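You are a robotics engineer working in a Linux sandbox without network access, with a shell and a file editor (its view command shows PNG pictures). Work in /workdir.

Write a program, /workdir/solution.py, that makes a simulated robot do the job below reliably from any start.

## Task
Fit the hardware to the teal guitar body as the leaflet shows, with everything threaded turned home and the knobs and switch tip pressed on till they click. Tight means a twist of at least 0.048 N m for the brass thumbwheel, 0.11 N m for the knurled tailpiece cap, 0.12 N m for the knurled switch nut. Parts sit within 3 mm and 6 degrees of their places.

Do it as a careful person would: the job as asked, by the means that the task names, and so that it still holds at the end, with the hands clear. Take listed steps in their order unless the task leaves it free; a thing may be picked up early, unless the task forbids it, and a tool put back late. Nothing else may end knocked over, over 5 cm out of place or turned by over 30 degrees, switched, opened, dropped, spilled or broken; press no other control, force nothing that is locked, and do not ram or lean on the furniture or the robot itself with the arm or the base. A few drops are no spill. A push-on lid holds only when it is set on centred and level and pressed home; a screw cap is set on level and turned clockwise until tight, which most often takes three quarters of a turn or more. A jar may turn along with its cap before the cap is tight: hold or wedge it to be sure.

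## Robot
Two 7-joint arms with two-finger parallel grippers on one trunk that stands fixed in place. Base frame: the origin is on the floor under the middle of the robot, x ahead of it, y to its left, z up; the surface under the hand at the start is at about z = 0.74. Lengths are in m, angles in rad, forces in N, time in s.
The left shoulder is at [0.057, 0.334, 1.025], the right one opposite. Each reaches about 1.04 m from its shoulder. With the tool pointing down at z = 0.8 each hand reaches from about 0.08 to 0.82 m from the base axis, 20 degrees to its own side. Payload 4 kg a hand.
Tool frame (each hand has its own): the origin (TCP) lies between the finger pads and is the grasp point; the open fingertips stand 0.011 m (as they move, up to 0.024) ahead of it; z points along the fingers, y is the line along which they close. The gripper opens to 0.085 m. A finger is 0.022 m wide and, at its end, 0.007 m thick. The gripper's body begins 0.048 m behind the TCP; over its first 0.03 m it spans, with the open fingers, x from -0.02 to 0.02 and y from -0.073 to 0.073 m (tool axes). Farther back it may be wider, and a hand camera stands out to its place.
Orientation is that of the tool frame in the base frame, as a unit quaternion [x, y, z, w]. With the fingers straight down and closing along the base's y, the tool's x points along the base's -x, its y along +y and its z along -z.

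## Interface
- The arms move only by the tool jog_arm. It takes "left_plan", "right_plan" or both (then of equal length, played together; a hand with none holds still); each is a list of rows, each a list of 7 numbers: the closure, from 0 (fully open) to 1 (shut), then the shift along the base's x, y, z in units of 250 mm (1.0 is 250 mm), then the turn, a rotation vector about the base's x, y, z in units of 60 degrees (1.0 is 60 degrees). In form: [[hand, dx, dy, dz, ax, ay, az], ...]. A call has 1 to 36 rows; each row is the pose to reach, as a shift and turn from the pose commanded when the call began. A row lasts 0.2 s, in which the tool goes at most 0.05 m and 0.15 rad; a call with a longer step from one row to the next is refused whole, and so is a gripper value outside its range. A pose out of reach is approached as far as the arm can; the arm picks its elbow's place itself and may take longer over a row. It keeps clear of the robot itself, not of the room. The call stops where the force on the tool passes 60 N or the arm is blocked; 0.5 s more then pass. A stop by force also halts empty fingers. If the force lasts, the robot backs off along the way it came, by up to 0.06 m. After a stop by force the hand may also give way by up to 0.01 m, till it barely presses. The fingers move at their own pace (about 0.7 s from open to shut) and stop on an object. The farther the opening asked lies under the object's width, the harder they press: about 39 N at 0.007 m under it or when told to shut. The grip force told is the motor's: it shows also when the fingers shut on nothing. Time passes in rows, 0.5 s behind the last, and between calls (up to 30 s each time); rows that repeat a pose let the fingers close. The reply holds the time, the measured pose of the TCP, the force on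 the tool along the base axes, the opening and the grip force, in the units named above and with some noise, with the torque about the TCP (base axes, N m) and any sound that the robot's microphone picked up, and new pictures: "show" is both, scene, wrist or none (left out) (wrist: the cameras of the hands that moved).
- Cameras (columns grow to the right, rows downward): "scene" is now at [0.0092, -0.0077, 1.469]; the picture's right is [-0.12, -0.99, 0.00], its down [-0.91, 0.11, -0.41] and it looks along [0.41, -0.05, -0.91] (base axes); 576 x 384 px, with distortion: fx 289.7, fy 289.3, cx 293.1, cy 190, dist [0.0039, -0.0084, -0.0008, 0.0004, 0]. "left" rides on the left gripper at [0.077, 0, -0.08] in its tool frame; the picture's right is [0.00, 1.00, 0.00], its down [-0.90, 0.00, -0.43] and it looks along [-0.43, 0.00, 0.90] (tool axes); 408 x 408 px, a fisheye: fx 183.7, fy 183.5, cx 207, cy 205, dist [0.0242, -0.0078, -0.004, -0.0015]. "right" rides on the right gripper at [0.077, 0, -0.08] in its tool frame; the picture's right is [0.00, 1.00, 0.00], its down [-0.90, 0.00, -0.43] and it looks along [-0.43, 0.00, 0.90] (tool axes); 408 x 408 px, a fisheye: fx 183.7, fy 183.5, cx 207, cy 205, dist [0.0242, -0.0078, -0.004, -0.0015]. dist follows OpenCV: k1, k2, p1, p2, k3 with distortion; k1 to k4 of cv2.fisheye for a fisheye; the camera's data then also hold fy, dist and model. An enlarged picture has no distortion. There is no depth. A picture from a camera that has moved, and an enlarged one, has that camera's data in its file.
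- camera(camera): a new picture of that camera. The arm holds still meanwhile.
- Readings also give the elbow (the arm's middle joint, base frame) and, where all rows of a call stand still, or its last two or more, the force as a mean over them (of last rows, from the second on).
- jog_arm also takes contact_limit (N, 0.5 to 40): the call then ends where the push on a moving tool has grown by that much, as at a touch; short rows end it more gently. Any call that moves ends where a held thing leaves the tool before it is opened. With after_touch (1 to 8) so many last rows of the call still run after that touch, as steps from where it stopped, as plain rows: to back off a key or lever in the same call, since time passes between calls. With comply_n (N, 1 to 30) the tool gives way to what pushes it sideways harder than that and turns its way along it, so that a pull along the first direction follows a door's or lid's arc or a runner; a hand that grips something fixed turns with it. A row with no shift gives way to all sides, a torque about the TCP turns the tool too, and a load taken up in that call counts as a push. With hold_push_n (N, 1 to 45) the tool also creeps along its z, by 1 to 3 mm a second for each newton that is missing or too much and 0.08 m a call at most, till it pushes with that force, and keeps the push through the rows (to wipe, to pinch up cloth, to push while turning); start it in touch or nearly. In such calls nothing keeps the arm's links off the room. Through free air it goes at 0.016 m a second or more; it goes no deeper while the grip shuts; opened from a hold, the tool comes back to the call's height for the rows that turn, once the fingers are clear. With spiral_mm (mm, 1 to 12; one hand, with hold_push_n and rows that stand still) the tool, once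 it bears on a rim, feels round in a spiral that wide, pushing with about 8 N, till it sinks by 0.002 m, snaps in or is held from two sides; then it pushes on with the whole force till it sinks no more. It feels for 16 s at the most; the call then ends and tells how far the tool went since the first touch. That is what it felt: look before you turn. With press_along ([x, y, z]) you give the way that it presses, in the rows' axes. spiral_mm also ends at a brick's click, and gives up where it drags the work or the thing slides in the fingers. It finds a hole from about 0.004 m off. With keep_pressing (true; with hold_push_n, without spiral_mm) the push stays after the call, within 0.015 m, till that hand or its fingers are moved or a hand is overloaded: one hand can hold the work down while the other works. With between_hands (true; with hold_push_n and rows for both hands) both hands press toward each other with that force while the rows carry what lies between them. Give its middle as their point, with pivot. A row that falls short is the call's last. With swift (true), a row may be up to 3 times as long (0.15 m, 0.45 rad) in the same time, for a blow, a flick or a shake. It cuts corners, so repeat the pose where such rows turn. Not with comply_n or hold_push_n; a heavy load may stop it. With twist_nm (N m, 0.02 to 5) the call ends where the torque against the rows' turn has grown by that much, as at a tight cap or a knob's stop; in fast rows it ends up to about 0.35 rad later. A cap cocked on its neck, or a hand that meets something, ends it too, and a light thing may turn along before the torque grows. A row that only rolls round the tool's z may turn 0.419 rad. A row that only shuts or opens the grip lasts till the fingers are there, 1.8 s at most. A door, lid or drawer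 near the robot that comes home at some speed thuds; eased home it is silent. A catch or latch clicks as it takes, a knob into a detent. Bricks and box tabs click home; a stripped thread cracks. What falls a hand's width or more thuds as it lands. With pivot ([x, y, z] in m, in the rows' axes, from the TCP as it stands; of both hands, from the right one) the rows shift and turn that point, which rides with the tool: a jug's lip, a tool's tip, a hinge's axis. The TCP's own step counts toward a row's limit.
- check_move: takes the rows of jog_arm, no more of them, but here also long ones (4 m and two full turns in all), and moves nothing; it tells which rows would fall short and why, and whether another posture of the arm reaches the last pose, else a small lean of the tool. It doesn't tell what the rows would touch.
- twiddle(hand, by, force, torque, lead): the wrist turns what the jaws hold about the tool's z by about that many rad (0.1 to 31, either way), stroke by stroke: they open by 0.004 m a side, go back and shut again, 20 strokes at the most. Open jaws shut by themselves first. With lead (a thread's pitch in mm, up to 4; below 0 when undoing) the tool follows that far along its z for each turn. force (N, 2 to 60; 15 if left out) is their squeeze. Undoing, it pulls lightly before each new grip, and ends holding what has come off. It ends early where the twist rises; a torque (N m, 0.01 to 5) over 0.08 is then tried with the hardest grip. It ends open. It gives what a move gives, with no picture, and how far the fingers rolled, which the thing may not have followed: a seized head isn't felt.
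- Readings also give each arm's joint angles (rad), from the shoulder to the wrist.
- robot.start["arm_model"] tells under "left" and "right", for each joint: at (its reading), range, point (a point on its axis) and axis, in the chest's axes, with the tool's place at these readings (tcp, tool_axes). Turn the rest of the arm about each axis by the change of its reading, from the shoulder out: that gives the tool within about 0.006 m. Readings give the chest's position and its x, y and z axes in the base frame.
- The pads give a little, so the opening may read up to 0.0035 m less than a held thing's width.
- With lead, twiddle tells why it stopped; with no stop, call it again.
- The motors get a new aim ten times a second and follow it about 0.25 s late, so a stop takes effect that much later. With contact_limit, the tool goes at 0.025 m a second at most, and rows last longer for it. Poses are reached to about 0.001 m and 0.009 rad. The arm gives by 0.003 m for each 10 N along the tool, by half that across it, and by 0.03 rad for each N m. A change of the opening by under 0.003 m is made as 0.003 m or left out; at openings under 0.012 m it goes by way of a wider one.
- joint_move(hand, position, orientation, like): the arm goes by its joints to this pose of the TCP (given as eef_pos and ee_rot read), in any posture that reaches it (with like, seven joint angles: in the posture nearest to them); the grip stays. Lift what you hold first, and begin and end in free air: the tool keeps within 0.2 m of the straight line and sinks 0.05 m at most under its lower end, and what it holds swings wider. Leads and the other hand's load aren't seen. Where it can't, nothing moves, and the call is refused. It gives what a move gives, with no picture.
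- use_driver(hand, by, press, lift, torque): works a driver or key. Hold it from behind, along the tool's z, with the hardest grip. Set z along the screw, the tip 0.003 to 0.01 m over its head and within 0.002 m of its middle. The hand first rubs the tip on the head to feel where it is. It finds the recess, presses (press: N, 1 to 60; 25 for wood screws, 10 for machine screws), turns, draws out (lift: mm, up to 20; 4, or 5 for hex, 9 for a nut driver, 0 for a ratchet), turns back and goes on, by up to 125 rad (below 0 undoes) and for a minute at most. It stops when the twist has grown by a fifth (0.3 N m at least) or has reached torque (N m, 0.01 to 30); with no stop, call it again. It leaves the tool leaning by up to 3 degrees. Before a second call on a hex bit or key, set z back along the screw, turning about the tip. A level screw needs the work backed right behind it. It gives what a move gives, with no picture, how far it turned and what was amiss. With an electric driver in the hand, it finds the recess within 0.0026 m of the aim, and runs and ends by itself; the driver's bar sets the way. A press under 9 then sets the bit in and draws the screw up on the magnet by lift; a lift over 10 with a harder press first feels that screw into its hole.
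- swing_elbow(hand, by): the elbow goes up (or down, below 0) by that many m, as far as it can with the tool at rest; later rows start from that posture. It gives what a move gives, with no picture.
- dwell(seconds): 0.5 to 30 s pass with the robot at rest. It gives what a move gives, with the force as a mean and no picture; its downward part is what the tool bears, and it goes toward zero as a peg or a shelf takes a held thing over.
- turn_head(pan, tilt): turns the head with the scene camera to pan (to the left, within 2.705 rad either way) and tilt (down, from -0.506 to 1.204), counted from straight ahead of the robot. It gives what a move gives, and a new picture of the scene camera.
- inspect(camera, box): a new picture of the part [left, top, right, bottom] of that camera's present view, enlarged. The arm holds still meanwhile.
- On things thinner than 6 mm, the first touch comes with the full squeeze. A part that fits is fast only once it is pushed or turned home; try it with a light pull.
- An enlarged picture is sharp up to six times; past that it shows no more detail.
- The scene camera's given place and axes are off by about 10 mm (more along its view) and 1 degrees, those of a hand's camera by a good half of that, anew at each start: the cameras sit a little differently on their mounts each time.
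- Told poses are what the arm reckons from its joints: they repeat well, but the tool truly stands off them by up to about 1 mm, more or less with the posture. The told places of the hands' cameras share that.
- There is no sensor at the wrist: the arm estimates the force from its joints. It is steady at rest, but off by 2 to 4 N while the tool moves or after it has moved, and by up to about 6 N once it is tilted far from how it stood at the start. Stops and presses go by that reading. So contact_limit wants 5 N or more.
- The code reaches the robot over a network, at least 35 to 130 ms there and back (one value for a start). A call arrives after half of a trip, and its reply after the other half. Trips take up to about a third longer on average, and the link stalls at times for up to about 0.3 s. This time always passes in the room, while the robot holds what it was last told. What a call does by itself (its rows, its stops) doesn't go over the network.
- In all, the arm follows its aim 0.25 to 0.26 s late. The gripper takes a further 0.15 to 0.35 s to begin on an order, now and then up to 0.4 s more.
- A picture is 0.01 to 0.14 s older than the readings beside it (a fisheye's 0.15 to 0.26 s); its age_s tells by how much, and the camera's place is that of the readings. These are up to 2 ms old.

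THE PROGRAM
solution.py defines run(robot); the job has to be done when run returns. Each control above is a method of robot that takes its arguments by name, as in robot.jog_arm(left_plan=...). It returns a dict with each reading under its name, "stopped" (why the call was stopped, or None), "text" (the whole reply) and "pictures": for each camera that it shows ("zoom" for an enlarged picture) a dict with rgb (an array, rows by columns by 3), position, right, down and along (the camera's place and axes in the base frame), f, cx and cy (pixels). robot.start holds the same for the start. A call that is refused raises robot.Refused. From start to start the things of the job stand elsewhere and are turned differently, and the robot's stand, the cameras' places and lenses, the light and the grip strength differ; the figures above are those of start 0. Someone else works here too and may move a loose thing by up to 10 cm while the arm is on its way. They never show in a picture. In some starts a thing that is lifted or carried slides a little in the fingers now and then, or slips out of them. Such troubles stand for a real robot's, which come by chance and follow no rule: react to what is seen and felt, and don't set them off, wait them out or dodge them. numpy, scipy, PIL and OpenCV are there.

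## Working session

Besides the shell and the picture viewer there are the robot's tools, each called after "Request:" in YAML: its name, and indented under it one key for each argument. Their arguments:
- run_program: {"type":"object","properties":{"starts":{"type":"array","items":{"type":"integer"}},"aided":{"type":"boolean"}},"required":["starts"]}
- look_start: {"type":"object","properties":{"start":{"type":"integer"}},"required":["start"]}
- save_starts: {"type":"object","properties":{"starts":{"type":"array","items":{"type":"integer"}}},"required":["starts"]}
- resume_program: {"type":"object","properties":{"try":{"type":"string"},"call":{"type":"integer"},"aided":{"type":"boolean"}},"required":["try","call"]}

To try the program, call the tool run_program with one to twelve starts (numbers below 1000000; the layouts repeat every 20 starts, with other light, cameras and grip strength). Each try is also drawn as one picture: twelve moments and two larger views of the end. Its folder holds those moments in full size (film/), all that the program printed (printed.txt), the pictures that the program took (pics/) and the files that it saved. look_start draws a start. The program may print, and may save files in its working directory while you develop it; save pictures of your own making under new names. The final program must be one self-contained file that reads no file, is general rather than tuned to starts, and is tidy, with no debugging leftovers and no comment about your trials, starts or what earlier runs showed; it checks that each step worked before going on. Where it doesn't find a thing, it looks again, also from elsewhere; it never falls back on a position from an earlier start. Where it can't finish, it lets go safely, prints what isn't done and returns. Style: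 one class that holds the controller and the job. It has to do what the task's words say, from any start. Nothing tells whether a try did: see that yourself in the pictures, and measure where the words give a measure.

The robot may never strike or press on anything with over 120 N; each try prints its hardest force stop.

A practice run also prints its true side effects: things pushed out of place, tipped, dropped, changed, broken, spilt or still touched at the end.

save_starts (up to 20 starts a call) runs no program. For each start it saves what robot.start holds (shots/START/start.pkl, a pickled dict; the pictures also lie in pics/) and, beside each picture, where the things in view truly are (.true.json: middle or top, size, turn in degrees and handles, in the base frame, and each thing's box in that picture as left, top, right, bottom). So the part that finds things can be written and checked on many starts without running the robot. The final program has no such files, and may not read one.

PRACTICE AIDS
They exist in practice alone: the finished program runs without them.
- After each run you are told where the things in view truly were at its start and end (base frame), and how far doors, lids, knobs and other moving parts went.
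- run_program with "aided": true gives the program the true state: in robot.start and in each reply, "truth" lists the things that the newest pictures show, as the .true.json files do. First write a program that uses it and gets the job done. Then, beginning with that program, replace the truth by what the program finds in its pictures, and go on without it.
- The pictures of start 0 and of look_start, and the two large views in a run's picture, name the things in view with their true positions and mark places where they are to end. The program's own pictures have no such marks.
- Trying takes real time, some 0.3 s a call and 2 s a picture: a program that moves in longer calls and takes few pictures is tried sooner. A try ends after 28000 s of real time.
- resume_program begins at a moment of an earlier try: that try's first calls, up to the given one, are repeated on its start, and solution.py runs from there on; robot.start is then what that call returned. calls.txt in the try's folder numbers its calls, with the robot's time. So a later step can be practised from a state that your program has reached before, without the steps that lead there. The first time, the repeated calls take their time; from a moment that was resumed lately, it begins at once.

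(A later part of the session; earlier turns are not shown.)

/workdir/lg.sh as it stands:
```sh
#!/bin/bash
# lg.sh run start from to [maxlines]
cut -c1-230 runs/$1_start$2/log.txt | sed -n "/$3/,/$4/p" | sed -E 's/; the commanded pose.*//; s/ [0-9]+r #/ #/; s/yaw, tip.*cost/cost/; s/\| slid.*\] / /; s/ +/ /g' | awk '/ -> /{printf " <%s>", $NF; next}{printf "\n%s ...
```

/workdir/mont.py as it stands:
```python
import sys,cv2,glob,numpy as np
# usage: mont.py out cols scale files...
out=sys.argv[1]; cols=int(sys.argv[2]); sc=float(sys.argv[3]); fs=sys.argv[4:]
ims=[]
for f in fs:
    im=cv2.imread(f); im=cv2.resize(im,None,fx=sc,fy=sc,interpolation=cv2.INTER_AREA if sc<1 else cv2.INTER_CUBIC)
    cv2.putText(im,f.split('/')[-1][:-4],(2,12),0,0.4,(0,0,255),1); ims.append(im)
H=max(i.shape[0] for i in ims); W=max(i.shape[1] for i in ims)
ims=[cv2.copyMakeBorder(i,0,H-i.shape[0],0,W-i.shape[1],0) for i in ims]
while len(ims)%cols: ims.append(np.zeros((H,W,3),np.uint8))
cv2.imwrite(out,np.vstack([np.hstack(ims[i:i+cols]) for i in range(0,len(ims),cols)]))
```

Request:
run_program:
  starts: [0,1,3,5,6,2,7,4,9,16,15,12]

```text
start 0: the program ran to its end; ended at 739 s after 415 calls; force stops 0; side effects: none; picture: runs/022_start0/film.png
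truly, at the start (base frame, m): teal guitar body middle [0.465, -0.015, 0.774], turned -90.0 degrees; grey foam pad middle [0.405, -0.308, 0.754], turned 0.0 degrees; silver neck pickup middle [0.486, -0.323, 0.762], turned 0.0 degrees; cream pickup ring middle [0.61, -0.304, 0.752], turned 163.0 degrees; grey foam pad middle [0.386, -0.475, 0.751], turned 126.0 degrees; black bridge pickup middle [0.483, -0.492, 0.754], turned 99.0 degrees; cream pickup ring middle [0.589, -0.452, 0.752], turned -140.0 degrees; saddle bridge middle [0.505, 0.36, 0.754], turned 0.0 degrees; tailpiece bar middle [0.607, 0.379, 0.755], turned 92.0 degrees; round jack plate middle [0.599, 0.271, 0.761], turned 66.0 degrees; cream switch washer middle [0.335, -0.29, 0.756], turned 180.0 degrees; brass thumbwheel middle [0.43, 0.405, 0.757], turned 180.0 degrees; knurled tailpiece cap middle [0.488, 0.234, 0.755], turned -131.0 degrees; brass thumbwheel middle [0.43, 0.355, 0.757], turned 180.0 degrees; knurled tailpiece cap middle [0.474, 0.301, 0.755], turned -26.0 degrees; black volume knob middle [0.556, 0.439, 0.753], turned -9.0 degrees
truly, at the end (base frame, m): teal guitar body middle [0.465, -0.015, 0.774], turned -90.0 degrees; grey foam pad middle [0.405, -0.308, 0.754], turned 0.0 degrees; silver neck pickup middle [0.486, -0.323, 0.762], turned 0.0 degrees; cream pickup ring middle [0.61, -0.304, 0.752], turned 163.0 degrees; grey foam pad middle [0.386, -0.475, 0.751], turned 125.0 degrees; black bridge pickup middle [0.483, -0.492, 0.754], turned 99.0 degrees; cream pickup ring middle [0.589, -0.452, 0.752], turned -140.0 degrees; saddle bridge middle [0.505, 0.36, 0.754], turned 0.0 degrees; tailpiece bar middle [0.607, 0.379, 0.755], turned 92.0 degrees; round jack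 plate middle [0.599, 0.271, 0.761], turned 66.0 degrees; cream switch washer middle [0.564, -0.393, 0.749], turned -131.0 degrees; brass thumbwheel middle [0.43, 0.405, 0.757], turned 180.0 degrees; knurled tailpiece cap middle [0.488, 0.234, 0.755], turned -131.0 degrees; brass thumbwheel middle [0.43, 0.355, 0.757], turned 180.0 degrees; knurled tailpiece cap middle [0.474, 0.301, 0.755], turned -26.0 degrees; black volume knob middle [0.556, 0.439, 0.753], turned -9.0 degrees
Setback: injected drop.
Setback: the body has moved.
Setback: the switch washer isn't where it was expected.
Setback: the switch washer can't be slid.
Setback: the switch washer can't be slid.
Setback: the switch washer can't be slid.
Setback: the switch washer can't be slid.
Setback: the switch washer can't be slid.
Setback: the switch washer can't be slid.
Setback: the fingers missed the switch washer.
Setback: the switch washer can't be slid.
Setback: the switch washer can't be slid.
Setback: the switch washer can't be slid.
Setback: the switch washer can't be slid.
Setback: the switch washer can't be slid.
Setback: the switch washer can't be slid.
Setback: the switch washer can't be slid.
Setback: the switch washer can't be slid.
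switch washer False

start 1: the program ran to its end; ended at 705 s after 594 calls; force stops 0; side effects: none; picture: runs/022_start1/film.png
truly, at the start (base frame, m): teal guitar body middle [0.465, 0.142, 0.774], turned -89.0 degrees; grey foam pad middle [0.405, -0.158, 0.754], turned 0.0 degrees; silver neck pickup middle [0.49, -0.158, 0.762], turned 0.0 degrees; cream pickup ring middle [0.578, -0.155, 0.752], turned 0.0 degrees; grey foam pad middle [0.343, -0.309, 0.754], turned 110.0 degrees; black bridge pickup middle [0.49, -0.262, 0.762], turned 0.0 degrees; cream pickup ring middle [0.577, -0.279, 0.752], turned 35.0 degrees; saddle bridge middle [0.505, 0.51, 0.754], turned 0.0 degrees; tailpiece bar middle [0.607, 0.487, 0.755], turned 177.0 degrees; round jack plate middle [0.683, 0.432, 0.753], turned 134.0 degrees; cream switch washer middle [0.335, -0.14, 0.756], turned -180.0 degrees; brass thumbwheel middle [0.43, 0.555, 0.757], turned 180.0 degrees; knurled tailpiece cap middle [0.405, 0.447, 0.755], turned -144.0 degrees; brass thumbwheel middle [0.43, 0.505, 0.757], turned -180.0 degrees; knurled tailpiece cap middle [0.48, 0.438, 0.755], turned 177.0 degrees; black volume knob middle [0.396, 0.577, 0.756], turned -2.0 degrees
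truly, at the end (base frame, m): teal guitar body middle [0.465, 0.142, 0.774], turned -89.0 degrees; grey foam pad middle [0.405, -0.158, 0.754], turned 0.0 degrees; silver neck pickup middle [0.49, -0.158, 0.762], turned 0.0 degrees; cream pickup ring middle [0.56, -0.17, 0.752], turned -60.0 degrees; grey foam pad middle [0.343, -0.309, 0.754], turned 110.0 degrees; black bridge pickup middle [0.49, -0.262, 0.762], turned 0.0 degrees; cream pickup ring middle [0.577, -0.279, 0.752], turned 35.0 degrees; saddle bridge middle [0.505, 0.51, 0.754], turned 0.0 degrees; tailpiece bar middle [0.607, 0.487, 0.755], turned 177.0 degrees; round jack plate middle [0.683, 0.432, 0.753], turned 134.0 degrees; cream switch washer middle [0.405, -0.057, 0.741], turned -137.0 degrees; brass thumbwheel middle [0.43, 0.555, 0.757], turned 180.0 degrees; knurled tailpiece cap middle [0.405, 0.447, 0.755], turned -144.0 degrees; brass thumbwheel middle [0.43, 0.505, 0.757], turned -180.0 degrees; knurled tailpiece cap middle [0.48, 0.438, 0.755], turned 177.0 degrees; black volume knob middle [0.396, 0.577, 0.756], turned -2.0 degrees
Setback: injected drop.
Setback: the switch washer wasn't found.
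Setback: the switch washer wasn't found.
Setback: the switch washer isn't where it was expected.
Setback: the switch washer isn't where it was expected.
Setback: the switch washer has moved.
Setback: the switch washer has moved.
Setback: the switch washer isn't where it was expected.
Setback: the switch washer wasn't found.
Setback: the switch washer isn't where it was expected.
Setback: the switch washer isn't where it was expected.
Setback: the switch washer isn't where it was expected.
Setback: the switch washer has moved.
Setback: the switch washer isn't where it was expected.
Setback: the switch washer isn't where it was expected.
Setback: there was no room for the fingers at the switch washer.
Setback: the switch washer isn't where it was expected.
Setback: there was no room for the fingers at the switch washer.
switch washer False

start 3: the program ran to its end; ended at 1394 s after 995 calls; force stops 0; side effects: none; picture: runs/022_start3/film.png
truly, at the start (base frame, m): teal guitar body middle [0.504, 0.088, 0.774], turned -90.0 degrees; grey foam pad middle [0.455, -0.208, 0.754], turned 0.0 degrees; silver neck pickup middle [0.515, -0.191, 0.762], turned 166.0 degrees; cream pickup ring middle [0.608, -0.227, 0.752], turned -5.0 degrees; grey foam pad middle [0.422, -0.352, 0.754], turned -70.0 degrees; black bridge pickup middle [0.54, -0.411, 0.754], turned 178.0 degrees; cream pickup ring middle [0.649, -0.367, 0.749], turned 104.0 degrees; saddle bridge middle [0.564, 0.487, 0.754], turned -170.0 degrees; tailpiece bar middle [0.653, 0.422, 0.755], turned 154.0 degrees; round jack plate middle [0.59, 0.365, 0.761], turned 180.0 degrees; cream switch washer middle [0.385, -0.19, 0.756], turned 180.0 degrees; brass thumbwheel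 middle [0.48, 0.505, 0.757], turned 180.0 degrees; knurled tailpiece cap middle [0.455, 0.392, 0.755], turned -14.0 degrees; brass thumbwheel middle [0.48, 0.455, 0.757], turned 180.0 degrees; knurled tailpiece cap middle [0.54, 0.375, 0.755], turned 166.0 degrees; black volume knob middle [0.409, 0.538, 0.753], turned 38.0 degrees
truly, at the end (base frame, m): teal guitar body middle [0.504, 0.088, 0.774], turned -90.0 degrees; grey foam pad middle [0.504, 0.033, 0.764], turned 87.0 degrees; silver neck pickup middle [0.504, 0.031, 0.784], turned 90.0 degrees; cream pickup ring middle [0.504, 0.117, 0.788], turned -90.0 degrees; black bridge pickup middle [0.504, 0.117, 0.784], turned 90.0 degrees; cream pickup ring middle [0.505, 0.031, 0.788], turned 90.0 degrees; saddle bridge middle [0.564, 0.487, 0.754], turned -170.0 degrees; tailpiece bar middle [0.653, 0.422, 0.755], turned 154.0 degrees; round jack plate middle [0.59, 0.365, 0.761], turned 180.0 degrees; cream switch washer middle [0.537, -0.378, 0.741], turned -83.0 degrees; brass thumbwheel middle [0.48, 0.505, 0.757], turned 180.0 degrees; knurled tailpiece cap middle [0.455, 0.392, 0.755], turned -14.0 degrees; brass thumbwheel middle [0.48, 0.455, 0.757], turned 180.0 degrees; knurled tailpiece cap middle [0.54, 0.375, 0.755], turned 166.0 degrees; black volume knob middle [0.409, 0.538, 0.753], turned 38.0 degrees; black volume knob middle [0.371, 0.407, 0.756], turned -14.0 degrees
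foam pad True
foam pad True
black pickup True
silver pickup True
pickup ring True
pickup ring True
Setback: injected drop.
Setback: the fingers met something above the switch washer.
Setback: the fingers met something above the switch washer.
Setback: the fingers met something above the switch washer.
Setback: injected drop.
Setback: the switch washer wasn't found.
Setback: the switch washer wasn't found.
Setback: the switch washer isn't where it was expected.
Setback: the switch washer isn't where it was expected.
Setback: the switch washer can't go on as it is held.
Setback: the switch washer isn't where it was expected.
Setback: the fingers missed the switch washer.
Setback: injected drop.
Setback: the switch washer isn't where it was expected.
Setback: the fingers missed the switch washer.
Setback: the fingers missed the switch washer.
Setback: the fingers missed the switch washer.
switch washer False

start 5: the program ran to its end; ended at 752 s after 638 calls; force stops 0; side effects: none; picture: runs/022_start5/film.png
truly, at the start (base frame, m): teal guitar body middle [0.569, -0.014, 0.774], turned -88.0 degrees; grey foam pad middle [0.503, -0.281, 0.754], turned -109.0 degrees; silver neck pickup middle [0.59, -0.308, 0.762], turned 0.0 degrees; cream pickup ring middle [0.678, -0.305, 0.752], turned 0.0 degrees; grey foam pad middle [0.448, -0.469, 0.752], turned 125.0 degrees; black bridge pickup middle [0.595, -0.493, 0.758], turned -167.0 degrees; cream pickup ring middle [0.678, -0.415, 0.752], turned 0.0 degrees; saddle bridge middle [0.617, 0.434, 0.754], turned -40.0 degrees; tailpiece bar middle [0.711, 0.341, 0.755], turned 5.0 degrees; round jack plate middle [0.712, 0.248, 0.761], turned -77.0 degrees; cream switch washer middle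 [0.435, -0.29, 0.756], turned -180.0 degrees; brass thumbwheel middle [0.53, 0.405, 0.757], turned 180.0 degrees; knurled tailpiece cap middle [0.577, 0.308, 0.755], turned -8.0 degrees; brass thumbwheel middle [0.53, 0.355, 0.757], turned -180.0 degrees; knurled tailpiece cap middle [0.568, 0.263, 0.755], turned -144.0 degrees; black volume knob middle [0.623, 0.362, 0.756], turned -2.0 degrees
truly, at the end (base frame, m): teal guitar body middle [0.569, -0.014, 0.774], turned -88.0 degrees; grey foam pad middle [0.503, -0.281, 0.754], turned -109.0 degrees; silver neck pickup middle [0.59, -0.308, 0.762], turned 0.0 degrees; cream pickup ring middle [0.541, -0.399, 0.752], turned -75.0 degrees; grey foam pad middle [0.448, -0.469, 0.752], turned 125.0 degrees; black bridge pickup middle [0.595, -0.493, 0.758], turned -167.0 degrees; cream pickup ring middle [0.68, -0.3, 0.752], turned -75.0 degrees; saddle bridge middle [0.617, 0.434, 0.754], turned -40.0 degrees; tailpiece bar middle [0.711, 0.341, 0.755], turned 5.0 degrees; round jack plate middle [0.712, 0.248, 0.761], turned -77.0 degrees; cream switch washer middle [0.63, -0.199, 0.741], turned -161.0 degrees; brass thumbwheel middle [0.53, 0.405, 0.757], turned 180.0 degrees; knurled tailpiece cap middle [0.577, 0.308, 0.755], turned -8.0 degrees; brass thumbwheel middle [0.53, 0.355, 0.757], turned -180.0 degrees; knurled tailpiece cap middle [0.568, 0.263, 0.755], turned -144.0 degrees; black volume knob middle [0.623, 0.362, 0.756], turned -2.0 degrees
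Setback: injected drop.
Setback: the switch washer wasn't found.
Setback: the switch washer wasn't found.
Setback: the switch washer wasn't found.
Setback: the switch washer isn't where it was expected.
Setback: there was no room for the fingers at the switch washer.
Setback: the switch washer isn't where it was expected.
Setback: there was no room for the fingers at the switch washer.
Setback: the switch washer isn't where it was expected.
Setback: the switch washer isn't where it was expected.
Setback: there was no room for the fingers at the switch washer.
Setback: the switch washer isn't where it was expected.
Setback: the switch washer isn't where it was expected.
Setback: the switch washer can't be slid.
Setback: the switch washer isn't where it was expected.
Setback: the switch washer can't be slid.
Setback: the switch washer can't be slid.
Setback: the switch washer can't be slid.
switch washer False

start 6: the program ran to its end; ended at 910 s after 572 calls; force stops 0; side effects: none; picture: runs/022_start6/film.png
truly, at the start (base frame, m): teal guitar body middle [0.428, 0.041, 0.774], turned -91.0 degrees; grey foam pad middle [0.416, -0.263, 0.754], turned -87.0 degrees; silver neck pickup middle [0.484, -0.259, 0.762], turned 2.0 degrees; cream pickup ring middle [0.626, -0.259, 0.751], turned 74.0 degrees; grey foam pad middle [0.379, -0.412, 0.754], turned 128.0 degrees; black bridge pickup middle [0.486, -0.351, 0.762], turned 120.0 degrees; cream pickup ring middle [0.597, -0.358, 0.752], turned -135.0 degrees; saddle bridge middle [0.505, 0.41, 0.754], turned 0.0 degrees; tailpiece bar middle [0.595, 0.375, 0.755], turned 7.0 degrees; round jack plate middle [0.678, 0.332, 0.753], turned -38.0 degrees; cream switch washer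 middle [0.328, -0.247, 0.756], turned -178.0 degrees; brass thumbwheel middle [0.43, 0.455, 0.757], turned 180.0 degrees; knurled tailpiece cap middle [0.456, 0.358, 0.755], turned -23.0 degrees; brass thumbwheel middle [0.43, 0.405, 0.757], turned 180.0 degrees; knurled tailpiece cap middle [0.495, 0.305, 0.755], turned 76.0 degrees; black volume knob middle [0.554, 0.46, 0.756], turned 153.0 degrees
truly, at the end (base frame, m): teal guitar body middle [0.428, 0.041, 0.774], turned -91.0 degrees; grey foam pad middle [0.407, -0.24, 0.754], turned -92.0 degrees; silver neck pickup middle [0.475, -0.242, 0.762], turned -2.0 degrees; cream pickup ring middle [0.622, -0.254, 0.75], turned 66.0 degrees; grey foam pad middle [0.36, -0.387, 0.754], turned 124.0 degrees; black bridge pickup middle [0.481, -0.343, 0.762], turned 124.0 degrees; cream pickup ring middle [0.587, -0.353, 0.752], turned -144.0 degrees; saddle bridge middle [0.505, 0.41, 0.754], turned 0.0 degrees; tailpiece bar middle [0.595, 0.375, 0.755], turned 7.0 degrees; round jack plate middle [0.678, 0.332, 0.753], turned -38.0 degrees; cream switch washer middle [0.335, -0.018, 0.785], turned -145.0 degrees; brass thumbwheel middle [0.43, 0.455, 0.757], turned 180.0 degrees; knurled tailpiece cap middle [0.456, 0.358, 0.755], turned -23.0 degrees; brass thumbwheel middle [0.43, 0.405, 0.757], turned 180.0 degrees; knurled tailpiece cap middle [0.495, 0.305, 0.755], turned 76.0 degrees; black volume knob middle [0.554, 0.46, 0.756], turned 153.0 degrees
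switch washer True
Setback: injected flip.
Setback: injected drop.
Setback: the switch nut slides over its thread and must be turned over.
Setback: the switch nut isn't where it was expected.
Setback: the switch nut isn't where it was expected.
Setback: the switch nut slides over its thread and must be turned over.
Setback: the right arm fell 223 mm short.
Setback: the switch nut isn't where it was expected.
Setback: the switch nut has moved.
Setback: the switch nut isn't where it was expected.
switch nut False
Setback: the switch tip isn't where it was expected.
Setback: injected drop.
Setback: injected drop.
switch tip True

start 2: the program ran to its end; ended at 464 s after 218 calls; force stops 0; side effects: none; picture: runs/022_start2/film.png
truly, at the start (base frame, m): teal guitar body middle [0.515, -0.015, 0.774], turned -90.0 degrees; grey foam pad middle [0.456, -0.309, 0.754], turned 2.0 degrees; silver neck pickup middle [0.541, -0.271, 0.762], turned 87.0 degrees; cream pickup ring middle [0.659, -0.312, 0.752], turned 170.0 degrees; grey foam pad middle [0.427, -0.407, 0.754], turned 166.0 degrees; black bridge pickup middle [0.58, -0.502, 0.754], turned 13.0 degrees; cream pickup ring middle [0.682, -0.459, 0.75], turned -87.0 degrees; saddle bridge middle [0.551, 0.359, 0.754], turned -3.0 degrees; tailpiece bar middle [0.637, 0.409, 0.755], turned -30.0 degrees; round jack plate middle [0.617, 0.254, 0.761], turned 65.0 degrees; cream switch washer middle [0.386, -0.294, 0.756], turned -178.0 degrees; brass thumbwheel middle [0.479, 0.408, 0.757], turned 177.0 degrees; knurled tailpiece cap middle [0.499, 0.306, 0.755], turned 132.0 degrees; brass thumbwheel middle [0.476, 0.358, 0.757], turned 177.0 degrees; knurled tailpiece cap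 middle [0.494, 0.225, 0.748], turned 176.0 degrees; black volume knob middle [0.428, 0.428, 0.756], turned -43.0 degrees
truly, at the end (base frame, m): teal guitar body middle [0.517, -0.027, 0.774], turned -90.0 degrees; grey foam pad middle [0.452, -0.299, 0.754], turned 1.0 degrees; silver neck pickup middle [0.539, -0.265, 0.762], turned 86.0 degrees; cream pickup ring middle [0.655, -0.307, 0.752], turned 170.0 degrees; grey foam pad middle [0.422, -0.398, 0.754], turned 165.0 degrees; black bridge pickup middle [0.58, -0.502, 0.754], turned 13.0 degrees; cream pickup ring middle [0.682, -0.459, 0.749], turned -88.0 degrees; saddle bridge middle [0.551, 0.359, 0.754], turned -3.0 degrees; tailpiece bar middle [0.517, 0.103, 0.794], turned -90.0 degrees; round jack plate middle [0.617, 0.254, 0.761], turned 64.0 degrees; cream switch washer middle [0.383, -0.285, 0.756], turned -179.0 degrees; brass thumbwheel middle [0.479, 0.408, 0.757], turned 177.0 degrees; knurled tailpiece cap middle [0.558, 0.103, 0.808], turned 88.0 degrees; brass thumbwheel middle [0.476, 0.358, 0.757], turned 177.0 degrees; knurled tailpiece cap middle [0.476, 0.102, 0.808], turned -155.0 degrees; black volume knob middle [0.428, 0.428, 0.756], turned -43.0 degrees
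switch tip True
tailpiece True
tailpiece cap True
Setback: there was no room for the fingers at the tailpiece cap.
tailpiece cap True

start 7: the program ran to its end; ended at 502 s after 254 calls; force stops 0; side effects: none; picture: runs/022_start7/film.png
truly, at the start (base frame, m): teal guitar body middle [0.565, -0.015, 0.774], turned -90.0 degrees; grey foam pad middle [0.505, -0.308, 0.754], turned 0.0 degrees; silver neck pickup middle [0.59, -0.308, 0.762], turned 0.0 degrees; cream pickup ring middle [0.721, -0.29, 0.752], turned -55.0 degrees; grey foam pad middle [0.505, -0.462, 0.754], turned -159.0 degrees; black bridge pickup middle [0.602, -0.51, 0.754], turned -17.0 degrees; cream pickup ring middle [0.678, -0.415, 0.752], turned 0.0 degrees; saddle bridge middle [0.63, 0.426, 0.754], turned 11.0 degrees; tailpiece bar middle [0.753, 0.361, 0.749], turned 156.0 degrees; round jack plate middle [0.75, 0.237, 0.752], turned 144.0 degrees; cream switch washer middle [0.435, -0.29, 0.756], turned 180.0 degrees; brass thumbwheel middle [0.53, 0.405, 0.757], turned 180.0 degrees; knurled tailpiece cap middle [0.487, 0.289, 0.755], turned -126.0 degrees; brass thumbwheel middle [0.53, 0.355, 0.757], turned 180.0 degrees; black volume knob middle [0.439, 0.357, 0.756], turned -25.0 degrees; black volume knob middle [0.45, 0.304, 0.756], turned 180.0 degrees
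truly, at the end (base frame, m): teal guitar body middle [0.562, -0.027, 0.774], turned -91.0 degrees; grey foam pad middle [0.505, -0.308, 0.754], turned 0.0 degrees; silver neck pickup middle [0.59, -0.308, 0.762], turned 0.0 degrees; cream pickup ring middle [0.721, -0.29, 0.752], turned -55.0 degrees; grey foam pad middle [0.505, -0.462, 0.754], turned -159.0 degrees; black bridge pickup middle [0.602, -0.51, 0.754], turned -17.0 degrees; cream pickup ring middle [0.678, -0.415, 0.752], turned 0.0 degrees; saddle bridge middle [0.635, 0.443, 0.752], turned 11.0 degrees; tailpiece bar middle [0.563, 0.103, 0.794], turned 90.0 degrees; round jack plate middle [0.492, 0.148, 0.777], turned 26.0 degrees; cream switch washer middle [0.435, -0.29, 0.756], turned 180.0 degrees; brass thumbwheel middle [0.53, 0.405, 0.757], turned 180.0 degrees; knurled tailpiece cap middle [0.604, 0.103, 0.808], turned -155.0 degrees; brass thumbwheel middle [0.53, 0.355, 0.757], turned 180.0 degrees; knurled tailpiece cap middle [0.522, 0.103, 0.808], turned 84.0 degrees; black volume knob middle [0.439, 0.357, 0.756], turned -25.0 degrees
Setback: there was no room for the fingers at the jack plate.
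Setback: the jack plate isn't where it was expected.
Setback: the jack plate has moved.
jack plate True
tailpiece True
tailpiece cap True
Setback: there was no room for the fingers at the tailpiece cap.
tailpiece cap True

start 4: the program ran to its end; ended at 649 s after 292 calls; force stops 0; side effects: none; picture: runs/022_start4/film.png
truly, at the start (base frame, m): teal guitar body middle [0.455, 0.076, 0.774], turned -89.0 degrees; grey foam pad middle [0.405, -0.208, 0.754], turned 0.0 degrees; silver neck pickup middle [0.49, -0.208, 0.762], turned 0.0 degrees; cream pickup ring middle [0.578, -0.205, 0.752], turned 0.0 degrees; grey foam pad middle [0.322, -0.373, 0.752], turned -22.0 degrees; black bridge pickup middle [0.498, -0.347, 0.762], turned -111.0 degrees; cream pickup ring middle [0.624, -0.316, 0.752], turned 17.0 degrees; saddle bridge middle [0.494, 0.475, 0.754], turned -30.0 degrees; tailpiece bar middle [0.597, 0.487, 0.755], turned -166.0 degrees; round jack plate middle [0.634, 0.353, 0.753], turned 74.0 degrees; cream switch washer middle [0.335, -0.19, 0.756], turned 180.0 degrees; brass thumbwheel middle [0.43, 0.505, 0.757], turned 180.0 degrees; knurled tailpiece cap middle [0.503, 0.316, 0.748], turned 8.0 degrees; brass thumbwheel middle [0.43, 0.455, 0.757], turned 180.0 degrees; knurled tailpiece cap middle [0.39, 0.373, 0.755], turned -36.0 degrees; black volume knob middle [0.35, 0.508, 0.756], turned 180.0 degrees
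truly, at the end (base frame, m): teal guitar body middle [0.456, 0.076, 0.774], turned -90.0 degrees; grey foam pad middle [0.405, -0.208, 0.754], turned 0.0 degrees; silver neck pickup middle [0.49, -0.208, 0.762], turned 0.0 degrees; cream pickup ring middle [0.578, -0.205, 0.752], turned 0.0 degrees; grey foam pad middle [0.322, -0.373, 0.752], turned -22.0 degrees; black bridge pickup middle [0.498, -0.347, 0.762], turned -111.0 degrees; cream pickup ring middle [0.624, -0.316, 0.752], turned 17.0 degrees; saddle bridge middle [0.494, 0.475, 0.754], turned -30.0 degrees; tailpiece bar middle [0.597, 0.487, 0.755], turned -166.0 degrees; round jack plate middle [0.634, 0.353, 0.753], turned 74.0 degrees; cream switch washer middle [0.335, -0.19, 0.756], turned 180.0 degrees; brass thumbwheel middle [0.493, 0.159, 0.79], turned 78.0 degrees; knurled tailpiece cap middle [0.414, 0.206, 0.808], turned -11.0 degrees; brass thumbwheel middle [0.43, 0.455, 0.757], turned 180.0 degrees; knurled tailpiece cap middle [0.496, 0.207, 0.808], turned -51.0 degrees; black volume knob middle [0.35, 0.508, 0.756], turned 180.0 degrees
Setback: injected flip.
Setback: the thumbwheel slides over its thread and must be turned over.
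thumbwheel True
tailpiece cap True
tailpiece cap True

start 9: the program ran to its end; ended at 699 s after 311 calls; force stops 0; side effects: none; picture: runs/022_start9/film.png
truly, at the start (base frame, m): teal guitar body middle [0.509, 0.129, 0.774], turned -89.0 degrees; grey foam pad middle [0.456, -0.147, 0.754], turned -67.0 degrees; silver neck pickup middle [0.54, -0.158, 0.762], turned 0.0 degrees; cream pickup ring middle [0.628, -0.155, 0.752], turned 0.0 degrees; grey foam pad middle [0.461, -0.323, 0.751], turned -65.0 degrees; black bridge pickup middle [0.55, -0.295, 0.762], turned 148.0 degrees; cream pickup ring middle [0.653, -0.294, 0.752], turned 36.0 degrees; saddle bridge middle [0.555, 0.51, 0.754], turned 0.0 degrees; tailpiece bar middle [0.663, 0.533, 0.755], turned 146.0 degrees; round jack plate middle [0.738, 0.437, 0.753], turned -177.0 degrees; cream switch washer middle [0.385, -0.14, 0.756], turned 180.0 degrees; brass thumbwheel middle [0.48, 0.555, 0.757], turned 180.0 degrees; knurled tailpiece cap middle [0.536, 0.444, 0.755], turned -105.0 degrees; brass thumbwheel middle [0.48, 0.505, 0.757], turned -180.0 degrees; knurled tailpiece cap middle [0.38, 0.369, 0.748], turned 172.0 degrees; black volume knob middle [0.588, 0.53, 0.756], turned 177.0 degrees
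truly, at the end (base frame, m): teal guitar body middle [0.508, 0.13, 0.774], turned -89.0 degrees; grey foam pad middle [0.456, -0.147, 0.754], turned -67.0 degrees; silver neck pickup middle [0.54, -0.158, 0.762], turned 0.0 degrees; cream pickup ring middle [0.628, -0.155, 0.752], turned 0.0 degrees; grey foam pad middle [0.461, -0.323, 0.751], turned -65.0 degrees; black bridge pickup middle [0.55, -0.295, 0.762], turned 148.0 degrees; cream pickup ring middle [0.653, -0.294, 0.752], turned 36.0 degrees; saddle bridge middle [0.555, 0.514, 0.754], turned -1.0 degrees; tailpiece bar middle [0.663, 0.535, 0.755], turned 145.0 degrees; round jack plate middle [0.738, 0.437, 0.753], turned -177.0 degrees; cream switch washer middle [0.385, -0.14, 0.756], turned 180.0 degrees; brass thumbwheel middle [0.481, 0.575, 0.754], turned 179.0 degrees; knurled tailpiece cap middle [0.546, 0.261, 0.808], turned -165.0 degrees; brass thumbwheel middle [0.47, 0.212, 0.79], turned 69.0 degrees; knurled tailpiece cap middle [0.465, 0.26, 0.808], turned 80.0 degrees; black volume knob middle [0.588, 0.533, 0.756], turned 176.0 degrees
tailpiece cap True
tailpiece cap True
Setback: the thumbwheel isn't where it was expected.
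Setback: the thumbwheel isn't where it was expected.
Setback: the thumbwheel slipped out of the fingers.
Setback: injected flip.
thumbwheel True

start 16: the program ran to its end; ended at 482 s after 245 calls; force stops 0; side effects: none; picture: runs/022_start16/film.png
truly, at the start (base frame, m): teal guitar body middle [0.565, 0.135, 0.774], turned -90.0 degrees; grey foam pad middle [0.519, -0.147, 0.754], turned 47.0 degrees; silver neck pickup middle [0.59, -0.158, 0.762], turned 0.0 degrees; cream pickup ring middle [0.678, -0.155, 0.752], turned 0.0 degrees; grey foam pad middle [0.426, -0.276, 0.754], turned -85.0 degrees; black bridge pickup middle [0.58, -0.297, 0.762], turned -2.0 degrees; cream pickup ring middle [0.712, -0.275, 0.752], turned -91.0 degrees; saddle bridge middle [0.628, 0.491, 0.754], turned 175.0 degrees; tailpiece bar middle [0.714, 0.529, 0.755], turned 88.0 degrees; round jack plate middle [0.64, 0.415, 0.761], turned -180.0 degrees; cream switch washer middle [0.435, -0.14, 0.756], turned 180.0 degrees; brass thumbwheel middle [0.53, 0.555, 0.757], turned -180.0 degrees; knurled tailpiece cap middle [0.552, 0.372, 0.748], turned -4.0 degrees; brass thumbwheel middle [0.53, 0.505, 0.757], turned 180.0 degrees; knurled tailpiece cap middle [0.497, 0.439, 0.755], turned -58.0 degrees; black volume knob middle [0.47, 0.575, 0.756], turned 100.0 degrees
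truly, at the end (base frame, m): teal guitar body middle [0.566, 0.122, 0.774], turned -90.0 degrees; grey foam pad middle [0.519, -0.147, 0.754], turned 47.0 degrees; silver neck pickup middle [0.59, -0.158, 0.762], turned 0.0 degrees; cream pickup ring middle [0.678, -0.155, 0.752], turned 0.0 degrees; grey foam pad middle [0.426, -0.276, 0.754], turned -85.0 degrees; black bridge pickup middle [0.58, -0.297, 0.762], turned -2.0 degrees; cream pickup ring middle [0.712, -0.275, 0.752], turned -91.0 degrees; saddle bridge middle [0.628, 0.491, 0.754], turned 175.0 degrees; tailpiece bar middle [0.714, 0.529, 0.755], turned 88.0 degrees; round jack plate middle [0.493, 0.295, 0.777], turned 148.0 degrees; cream switch washer middle [0.435, -0.14, 0.756], turned 180.0 degrees; brass thumbwheel middle [0.53, 0.555, 0.757], turned -180.0 degrees; knurled tailpiece cap middle [0.524, 0.251, 0.808], turned -97.0 degrees; brass thumbwheel middle [0.53, 0.505, 0.757], turned -180.0 degrees; knurled tailpiece cap middle [0.606, 0.252, 0.808], turned -89.0 degrees; black volume knob middle [0.47, 0.575, 0.756], turned 101.0 degrees
tailpiece cap True
Setback: there was no room for the fingers at the tailpiece cap.
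Setback: the tailpiece cap lies the other way round.
Setback: the tailpiece cap lies the other way round.
Setback: the tailpiece cap has moved.
tailpiece cap True
Setback: injected drop.
jack plate True

start 15: the program ran to its end; ended at 720 s after 530 calls; force stops 0; side effects: none; picture: runs/022_start15/film.png
truly, at the start (base frame, m): teal guitar body middle [0.451, 0.091, 0.774], turned -91.0 degrees; grey foam pad middle [0.437, -0.164, 0.754], turned 88.0 degrees; silver neck pickup middle [0.478, -0.221, 0.762], turned 82.0 degrees; cream pickup ring middle [0.578, -0.205, 0.752], turned 0.0 degrees; grey foam pad middle [0.405, -0.312, 0.754], turned 0.0 degrees; black bridge pickup middle [0.491, -0.289, 0.762], turned -105.0 degrees; cream pickup ring middle [0.605, -0.326, 0.752], turned 45.0 degrees; saddle bridge middle [0.53, 0.434, 0.754], turned -164.0 degrees; tailpiece bar middle [0.61, 0.515, 0.755], turned 149.0 degrees; round jack plate middle [0.677, 0.386, 0.753], turned -178.0 degrees; cream switch washer middle [0.335, -0.19, 0.756], turned 180.0 degrees; brass thumbwheel middle [0.43, 0.505, 0.757], turned 180.0 degrees; knurled tailpiece cap middle [0.385, 0.391, 0.755], turned -85.0 degrees; brass thumbwheel middle [0.43, 0.455, 0.757], turned 180.0 degrees; knurled tailpiece cap middle [0.512, 0.356, 0.755], turned -71.0 degrees; black volume knob middle [0.479, 0.537, 0.754], turned 20.0 degrees
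truly, at the end (base frame, m): teal guitar body middle [0.451, 0.091, 0.774], turned -91.0 degrees; grey foam pad middle [0.437, -0.164, 0.754], turned 88.0 degrees; silver neck pickup middle [0.478, -0.221, 0.762], turned 82.0 degrees; cream pickup ring middle [0.578, -0.205, 0.752], turned 0.0 degrees; grey foam pad middle [0.405, -0.312, 0.754], turned 0.0 degrees; black bridge pickup middle [0.491, -0.289, 0.762], turned -105.0 degrees; cream pickup ring middle [0.605, -0.326, 0.752], turned 45.0 degrees; saddle bridge middle [0.53, 0.434, 0.754], turned -164.0 degrees; tailpiece bar middle [0.61, 0.515, 0.755], turned 149.0 degrees; round jack plate middle [0.677, 0.386, 0.753], turned -178.0 degrees; cream switch washer middle [0.381, -0.219, 0.749], turned 149.0 degrees; brass thumbwheel middle [0.43, 0.505, 0.757], turned 180.0 degrees; knurled tailpiece cap middle [0.385, 0.391, 0.755], turned -85.0 degrees; brass thumbwheel middle [0.43, 0.455, 0.757], turned 180.0 degrees; knurled tailpiece cap middle [0.512, 0.356, 0.755], turned -71.0 degrees; black volume knob middle [0.348, 0.133, 0.795], turned 68.0 degrees
black knob True
black knob True
Setback: injected drop.
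Setback: the switch tip wasn't found.
Setback: the switch tip wasn't found.
Setback: the switch tip isn't where it was expected.
Setback: there was no room for the fingers at the switch tip.
Setback: the switch tip isn't where it was expected.
Setback: there was no room for the fingers at the switch tip.
Setback: the switch tip isn't where it was expected.
Setback: there was no room for the fingers at the switch tip.
Setback: the switch tip isn't where it was expected.
Setback: the switch tip has moved.
Setback: the switch tip has moved.
Setback: the switch tip has moved.
Setback: the switch tip has moved.
switch tip False

start 12: the program ran to its end; ended at 744 s after 451 calls; force stops 0; side effects: none; picture: runs/022_start12/film.png
truly, at the start (base frame, m): teal guitar body middle [0.583, 0.037, 0.774], turned -92.0 degrees; grey foam pad middle [0.545, -0.267, 0.754], turned 23.0 degrees; silver neck pickup middle [0.64, -0.258, 0.762], turned 0.0 degrees; cream pickup ring middle [0.79, -0.271, 0.75], turned -73.0 degrees; grey foam pad middle [0.521, -0.356, 0.754], turned 72.0 degrees; black bridge pickup middle [0.603, -0.456, 0.754], turned -68.0 degrees; cream pickup ring middle [0.779, -0.373, 0.751], turned 142.0 degrees; saddle bridge middle [0.655, 0.41, 0.754], turned 0.0 degrees; tailpiece bar middle [0.735, 0.455, 0.755], turned 153.0 degrees; round jack plate middle [0.846, 0.329, 0.753], turned -176.0 degrees; cream switch washer middle [0.485, -0.24, 0.756], turned 180.0 degrees; brass thumbwheel middle [0.58, 0.455, 0.757], turned 180.0 degrees; knurled tailpiece cap middle [0.606, 0.355, 0.755], turned -112.0 degrees; brass thumbwheel middle [0.58, 0.405, 0.757], turned 180.0 degrees; knurled tailpiece cap middle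 [0.615, 0.288, 0.755], turned 66.0 degrees; black volume knob middle [0.5, 0.458, 0.756], turned 180.0 degrees
truly, at the end (base frame, m): teal guitar body middle [0.583, 0.037, 0.774], turned -92.0 degrees; grey foam pad middle [0.545, -0.267, 0.754], turned 23.0 degrees; silver neck pickup middle [0.64, -0.258, 0.762], turned 0.0 degrees; cream pickup ring middle [0.79, -0.271, 0.75], turned -73.0 degrees; grey foam pad middle [0.521, -0.356, 0.754], turned 72.0 degrees; black bridge pickup middle [0.603, -0.456, 0.754], turned -68.0 degrees; cream pickup ring middle [0.779, -0.373, 0.751], turned 142.0 degrees; saddle bridge middle [0.655, 0.41, 0.754], turned 0.0 degrees; tailpiece bar middle [0.735, 0.455, 0.755], turned 153.0 degrees; round jack plate middle [0.846, 0.329, 0.753], turned -176.0 degrees; cream switch washer middle [0.476, -0.34, 0.749], turned -145.0 degrees; brass thumbwheel middle [0.58, 0.455, 0.757], turned 180.0 degrees; knurled tailpiece cap middle [0.606, 0.355, 0.755], turned -112.0 degrees; brass thumbwheel middle [0.58, 0.405, 0.757], turned 180.0 degrees; knurled tailpiece cap middle [0.615, 0.288, 0.755], turned 66.0 degrees; black volume knob middle [0.5, 0.458, 0.756], turned 180.0 degrees
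Setback: injected drop.
Setback: injected drop.
Setback: the fingers met something above the switch washer.
Setback: injected drop.
Setback: the switch washer can't be slid.
Setback: the switch washer can't be slid.
Setback: the switch washer can't be slid.
Setback: the switch washer can't be slid.
Setback: the switch washer can't be slid.
Setback: the switch washer can't be slid.
Setback: the switch washer can't be slid.
Setback: the switch washer can't be slid.
Setback: the switch washer can't be slid.
Setback: the switch washer can't be slid.
Setback: the switch washer can't be slid.
Setback: the switch washer can't be slid.
Setback: the switch washer can't be slid.
Setback: the switch washer can't be slid.
switch washer False
```

```bash
cd /workdir; ./lg.sh 022 1 INJECT NOPE 14; ./lg.sh 022 5 INJECT NOPE 8;  ./lg.sh 022 15 INJECT NOPE 8
```

```text
[38s #25] INJECT ('table', -60, -200)
[41s #26] SETBACK injected drop  <005_search> <006_search> <007_search> <008_search> <009_search>
[122s #128] SETBACK the switch washer wasn't found  <010_search> <011_search> <012_search> <013_search> <014_search>
[198s #229] SETBACK the switch washer wasn't found  <015_search>
[230s #258] found switch washer [ 555.64 -174.52 759.77] tilt 63.57 fit 0.54 effort 2 <016_search>
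[248s #264] examined switch washer [ 559.34 -183. 754.03] [ 3.7 -8.49 -5.74] tilt 64.19 fit 0.33 colour 0.00 <017_examine>
[248s #264] SETBACK the switch washer isn't where it was expected 
[261s #275] found switch washer [ 559.54 -175.42 759.18] tilt 78.68 fit 0.56 effort 2 <018_search>
[274s #281] examined switch washer [ 560.08 -175.11 756.95] [ 0.54 0.31 -2.23] tilt 76.44 fit 0.50 colour 0.00 <019_examine>
[274s #281] SETBACK the switch washer isn't where it was expected 
[287s #292] found switch washer [ 620.49 -170.54 751.48] tilt 78.88 fit 0.62 effort 2 <020_search>
[301s #298] examined switch washer [ 620.52 -163.69 751.18] [ 0.03 6.85 -0.3 ] tilt 80.38 fit 0.61 colour 0.30 <021_examine>
[304s #301] hover [-0.8 0.03 0.03] fit 0.29 cost 17.64 (40, 30) False depth 18.72 <022_hover>


[37s #25] INJECT ('table', 60, -185)
[40s #26] SETBACK injected drop  <005_search> <006_search> <007_search> <008_search> <009_search>
[119s #128] SETBACK the switch washer wasn't found  <010_search> <011_search> <012_search> <013_search> <014_search>
[196s #229] SETBACK the switch washer wasn't found  <015_search> <016_search> <017_search> <018_search> <019_search>
[273s #330] SETBACK the switch washer wasn't found  <020_search>
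[304s #359] found switch washer [ 719.63 -310.66 754.18] tilt 78.59 fit 0.57 effort 2 <021_search>
[324s #365] examined switch washer [ 720.53 -304.36 752.33] [ 0.9 6.3 -1.85] tilt 81.41 fit 0.50 colour 0.65 <022_examine>


[185s #111] INJECT ('table', -80, -170)
[188s #112] SETBACK injected drop  <019_search> <020_search> <021_search> <022_search> <023_search>
[277s #214] SETBACK the switch tip wasn't found  <024_search> <025_search> <026_search> <027_search> <028_search>
[363s #315] SETBACK the switch tip wasn't found 
[378s #326] found switch tip [ 396.91 -166.82 747.17] tilt 93.72 fit 0.55 effort 1 <029_search>
[390s #332] examined switch tip [ 395.78 -167.13 746.21] [-1.13 -0.31 -0.96] tilt 99.85 fit 0.38 colour 0.00 <030_examine>
[390s #332] SETBACK the switch tip isn't where it was expected 
```

```bash
cd /workdir; python3 mont.py /tmp/o.png 1 1.0 runs/022_start1/005_search.jpg runs/022_start5/005_search.jpg runs/022_start15/019_search.jpg
```

```text
(no output)
```

View /tmp/o.png

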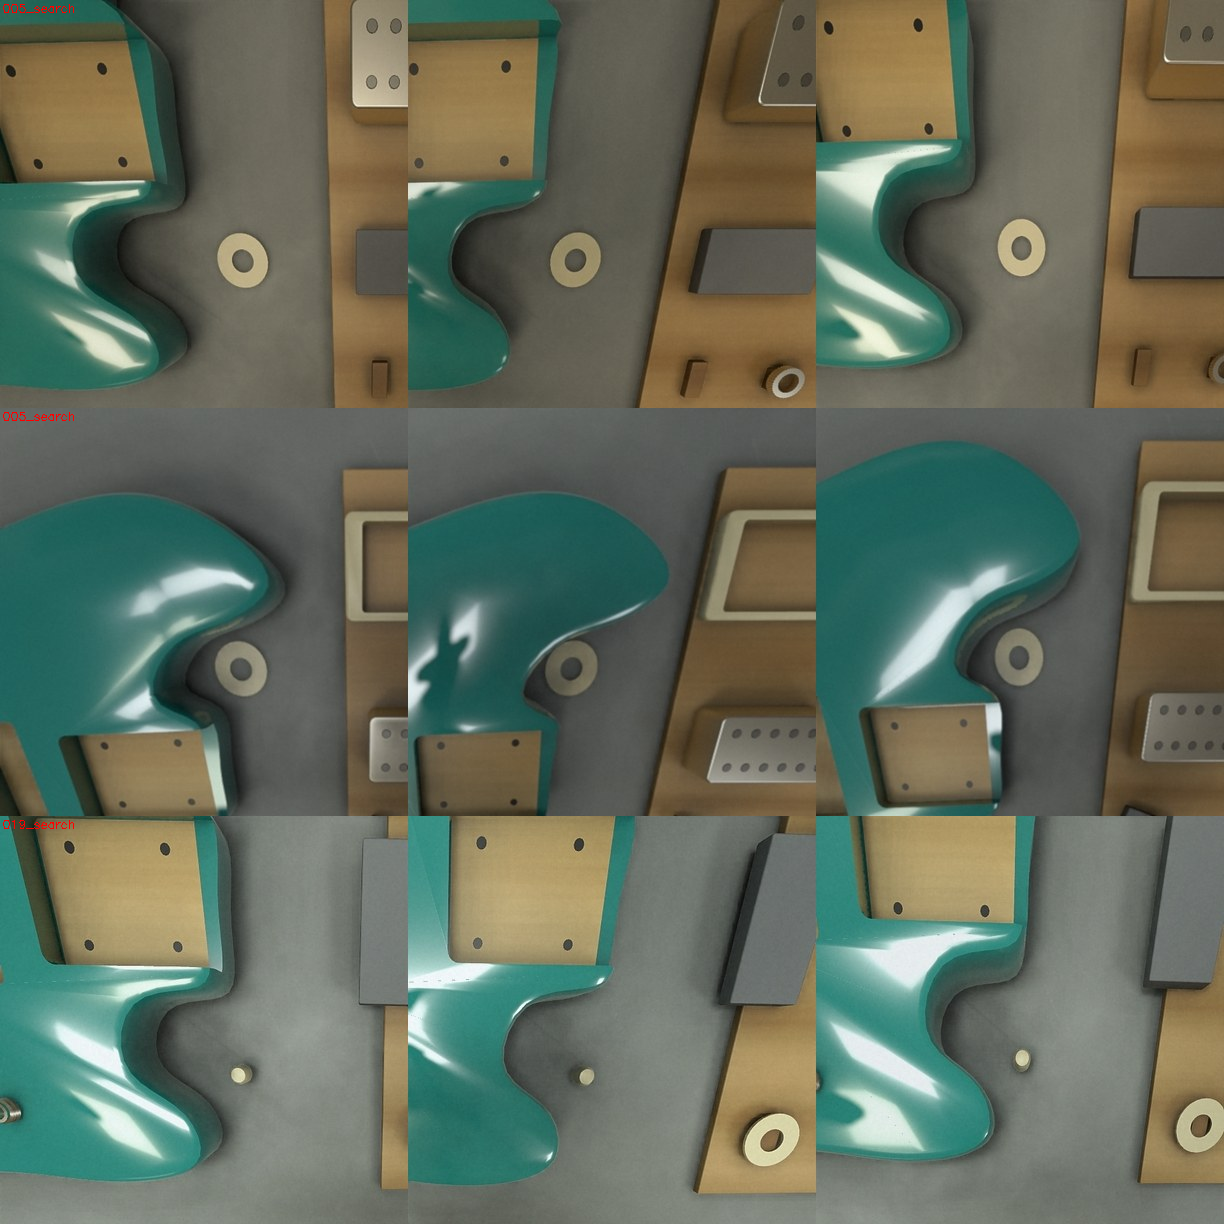

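```bash
cd /workdir; ./lg.sh 022 0 INJECT NOPE 26 | cut -c1-170; ./lg.sh 022 12 INJECT NOPE 48 | grep -v -E "target|in hand|hover" | cut -c1-170
```

```text
[37s #25] INJECT ('board', -100, 60)
[41s #26] SETBACK injected drop 
[57s #38] found switch washer [ 360.25 -299.02 751.63] tilt 14.12 fit 0.93 effort 1 <005_search>
[66s #44] target [-0.08 0.04 -0.35] 0.03 fit 0.85 <006_target>
[75s #50] examined switch washer [ 360.04 -299.34 751.21] [-0.21 -0.31 -0.42] tilt 13.66 fit 0.95 colour 0.00 <007_examine>
[78s #53] hover [ 0.05 0.02 -0.07] fit 0.97 cost 7.84 (40, 30) True depth 7.52 <008_hover>
[82s #55] gripped 30.00 38.70 short -0.13 [ 0.26 0.42 0.23 -0.34 0.03 -0.32]
[89s #59] in hand [ 0.03 -0.02 0.23] [-0.14 -0.22 -0. ] 0.91 0.91 w 30.00 <009_held>
[89s #59] target [-0.04 0.01 0.03] 0.01 fit 0.67 <010_target>
[89s #59] SETBACK the body has moved 
[93s #61] setting down switch washer lean 0.72 tilt 11.53 fall 0.00 cost 4.09
[99s #63] touched down -0.16 [-0.464, 0.719, -0.358, 1.92, 0.433, 0.564, -0.182] 30.00 [1.1, -1.7, 1.2]
[114s #71] target [-0.1 0.16 -0.34] -0.04 fit 0.85 <011_target>
[125s #77] examined switch washer [ 479.07 -419.36 747.91] [-0.46 0.11 0.34] tilt 0.00 fit 0.92 colour 0.00 <012_examine>
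[125s #77] ledge [ 619.19 -377.11 746.57] -0.00 37.91 1
[136s #83] examined switch washer [ 479.2 -419.28 748.01] [0.12 0.08 0.1 ] tilt 0.00 fit 0.91 colour 0.00 <013_examine>
[146s #86] dragged [104.48 34.42 -0. ] [ 0.62 -0.11 -1.3 ] [-1.4, -2.1, 4.9]
[155s #93] examined switch washer [ 582.19 -386.77 754.58] [-1.48 -1.91 6.57] tilt 0.00 fit 0.15 colour 0.00 <014_examine>
[155s #93] SETBACK the switch washer isn't where it was expected 
[167s #104] found switch washer [ 562.49 -394.02 748.08] tilt 0.00 fit 0.93 effort 1 <015_search>
[180s #110] target [ 0.11 -0.06 0.46] -0.05 fit 0.85 <016_target>
[191s #116] examined switch washer [ 562.28 -393.87 747.66] [-0.21 0.15 -0.42] tilt 0.00 fit 0.86 colour 0.00 <017_examine>
[191s #116] ledge [ 552.06 -259.6 746.57] 1.57 19.29 1
[202s #122] examined switch washer [ 562.33 -393.84 748.43] [0.04 0.03 0.77] tilt 0.00 fit 0.90 colour 0.00 <018_examine>
[202s #122] SETBACK the switch washer can't be slid 


[37s #25] INJECT ('table', -120, -240)
[40s #26] SETBACK injected drop 
[55s #38] found switch washer [ 464.02 -200.72 744.18] tilt 19.66 fit 0.93 effort 1 <005_search>
[72s #50] examined switch washer [ 463.88 -200.84 744.32] [-0.14 -0.12 0.14] tilt 19.26 fit 0.92 colour 0.00 <007_examine>
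[79s #55] gripped 29.20 33.70 short 0.04 [-0.48 -0.08 -0.14 0.11 0.03 -0.18]
[84s #59] INJECT ('body', -110, -100)
[86s #60] SETBACK injected drop 
[101s #72] found switch washer [471.29 -59.58 783.95] tilt 0.00 fit 0.93 effort 1 <011_search>
[122s #84] examined switch washer [471.08 -59.72 784.22] [-0.21 -0.14 0.26] tilt 0.00 fit 0.92 colour 0.00 <013_examine>
[122s #84] ledge [450.92 -62.88 782.78] 3.04 1.43 -1
[132s #90] examined switch washer [471.25 -59.64 784.1 ] [ 0.17 0.08 -0.12] tilt 0.00 fit 0.92 colour 0.00 <014_examine>
[138s #93] dragged [-8.4 -4.44 -0. ] [ 1.06 1.11 -0.9 ] [-0.9, 0.0, 4.3]
[146s #100] examined switch washer [464.27 -63.68 783.92] [ 1.41 0.41 -0.18] tilt 0.00 fit 0.93 colour 0.00 <015_examine>
[146s #100] ledge seen [452.01 -62.44 782.78] 3.09 fit 0.68 washer at [-12.31 0.64 0.14] <016_ledge>
[152s #103] dragged [-9.99 0.49 -0. ] [ 2.31 0.74 -0.75] [1.4, -1.2, 5.8]
[160s #110] examined switch washer [457.36 -63.35 784.08] [ 3.08 -0.16 0.16] tilt 0.00 fit 0.92 colour 0.00 <017_examine>
[160s #110] ledge seen [451.92 -63.09 782.79] 3.10 fit 0.70 washer at [-5.45 0.01 0.29] <018_ledge>
[166s #113] dragged [-3.14 0.15 -0. ] [ 1.68 0.11 -0.69] [-0.1, -0.5, 8.0]
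[174s #120] examined switch washer [455.17 -63.56 783.16] [ 0.95 -0.35 -0.92] tilt 0.00 fit 0.92 colour 0.00 <019_examine>
[174s #120] ledge seen [451.86 -63.41 782.77] 3.10 fit 0.71 washer at [-3.31 0. -0.62] <020_ledge>
[178s #124] SETBACK the fingers met something above the switch washer 
[204s #139] examined switch washer [455.32 -63.38 784.08] [0.01 0.24 0.29] tilt 0.00 fit 0.94 colour 0.00 <023_examine>
[204s #139] ledge [451.13 -62.94 782.63] 3.04 0.53 -1
[215s #145] examined switch washer [455.38 -63.52 783.91] [ 0.07 -0.14 -0.17] tilt 0.00 fit 0.91 colour 0.00 <024_examine>
[215s #145] ledge seen [452.14 -63.2 782.63] 3.09 fit 0.67 washer at [-3.25 0.17 0.28] <025_ledge>
[221s #150] gripped 26.40 4.40 short 0.25 [-0.55 0.18 -0.65 -0. -0.11 0.05]
[225s #154] INJECT ('board', -130, -30)
[230s #155] SETBACK injected drop 
[245s #167] found switch washer [ 477.48 -339.63 748.26] tilt 0.00 fit 0.89 effort 1 <029_search>
[264s #179] examined switch washer [ 477.32 -339.57 747.55] [-0.16 0.06 -0.71] tilt 0.00 fit 0.91 colour 0.00 <031_examine>
[264s #179] ledge [ 450.52 -318.13 746.8 ] 3.14 6.06 -1
[274s #185] examined switch washer [ 477.4 -339.47 747.81] [0.08 0.1 0.26] tilt 0.00 fit 0.92 colour 0.00 <032_examine>
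[274s #185] SETBACK the switch washer can't be slid 
[299s #199] examined switch washer [ 477.47 -339.62 748.18] [ 0.07 -0.16 0.37] tilt 0.00 fit 0.93 colour 0.00 <034_examine>
[299s #199] ledge [ 450.51 -333.68 746.8 ] 3.14 6.87 -1
```

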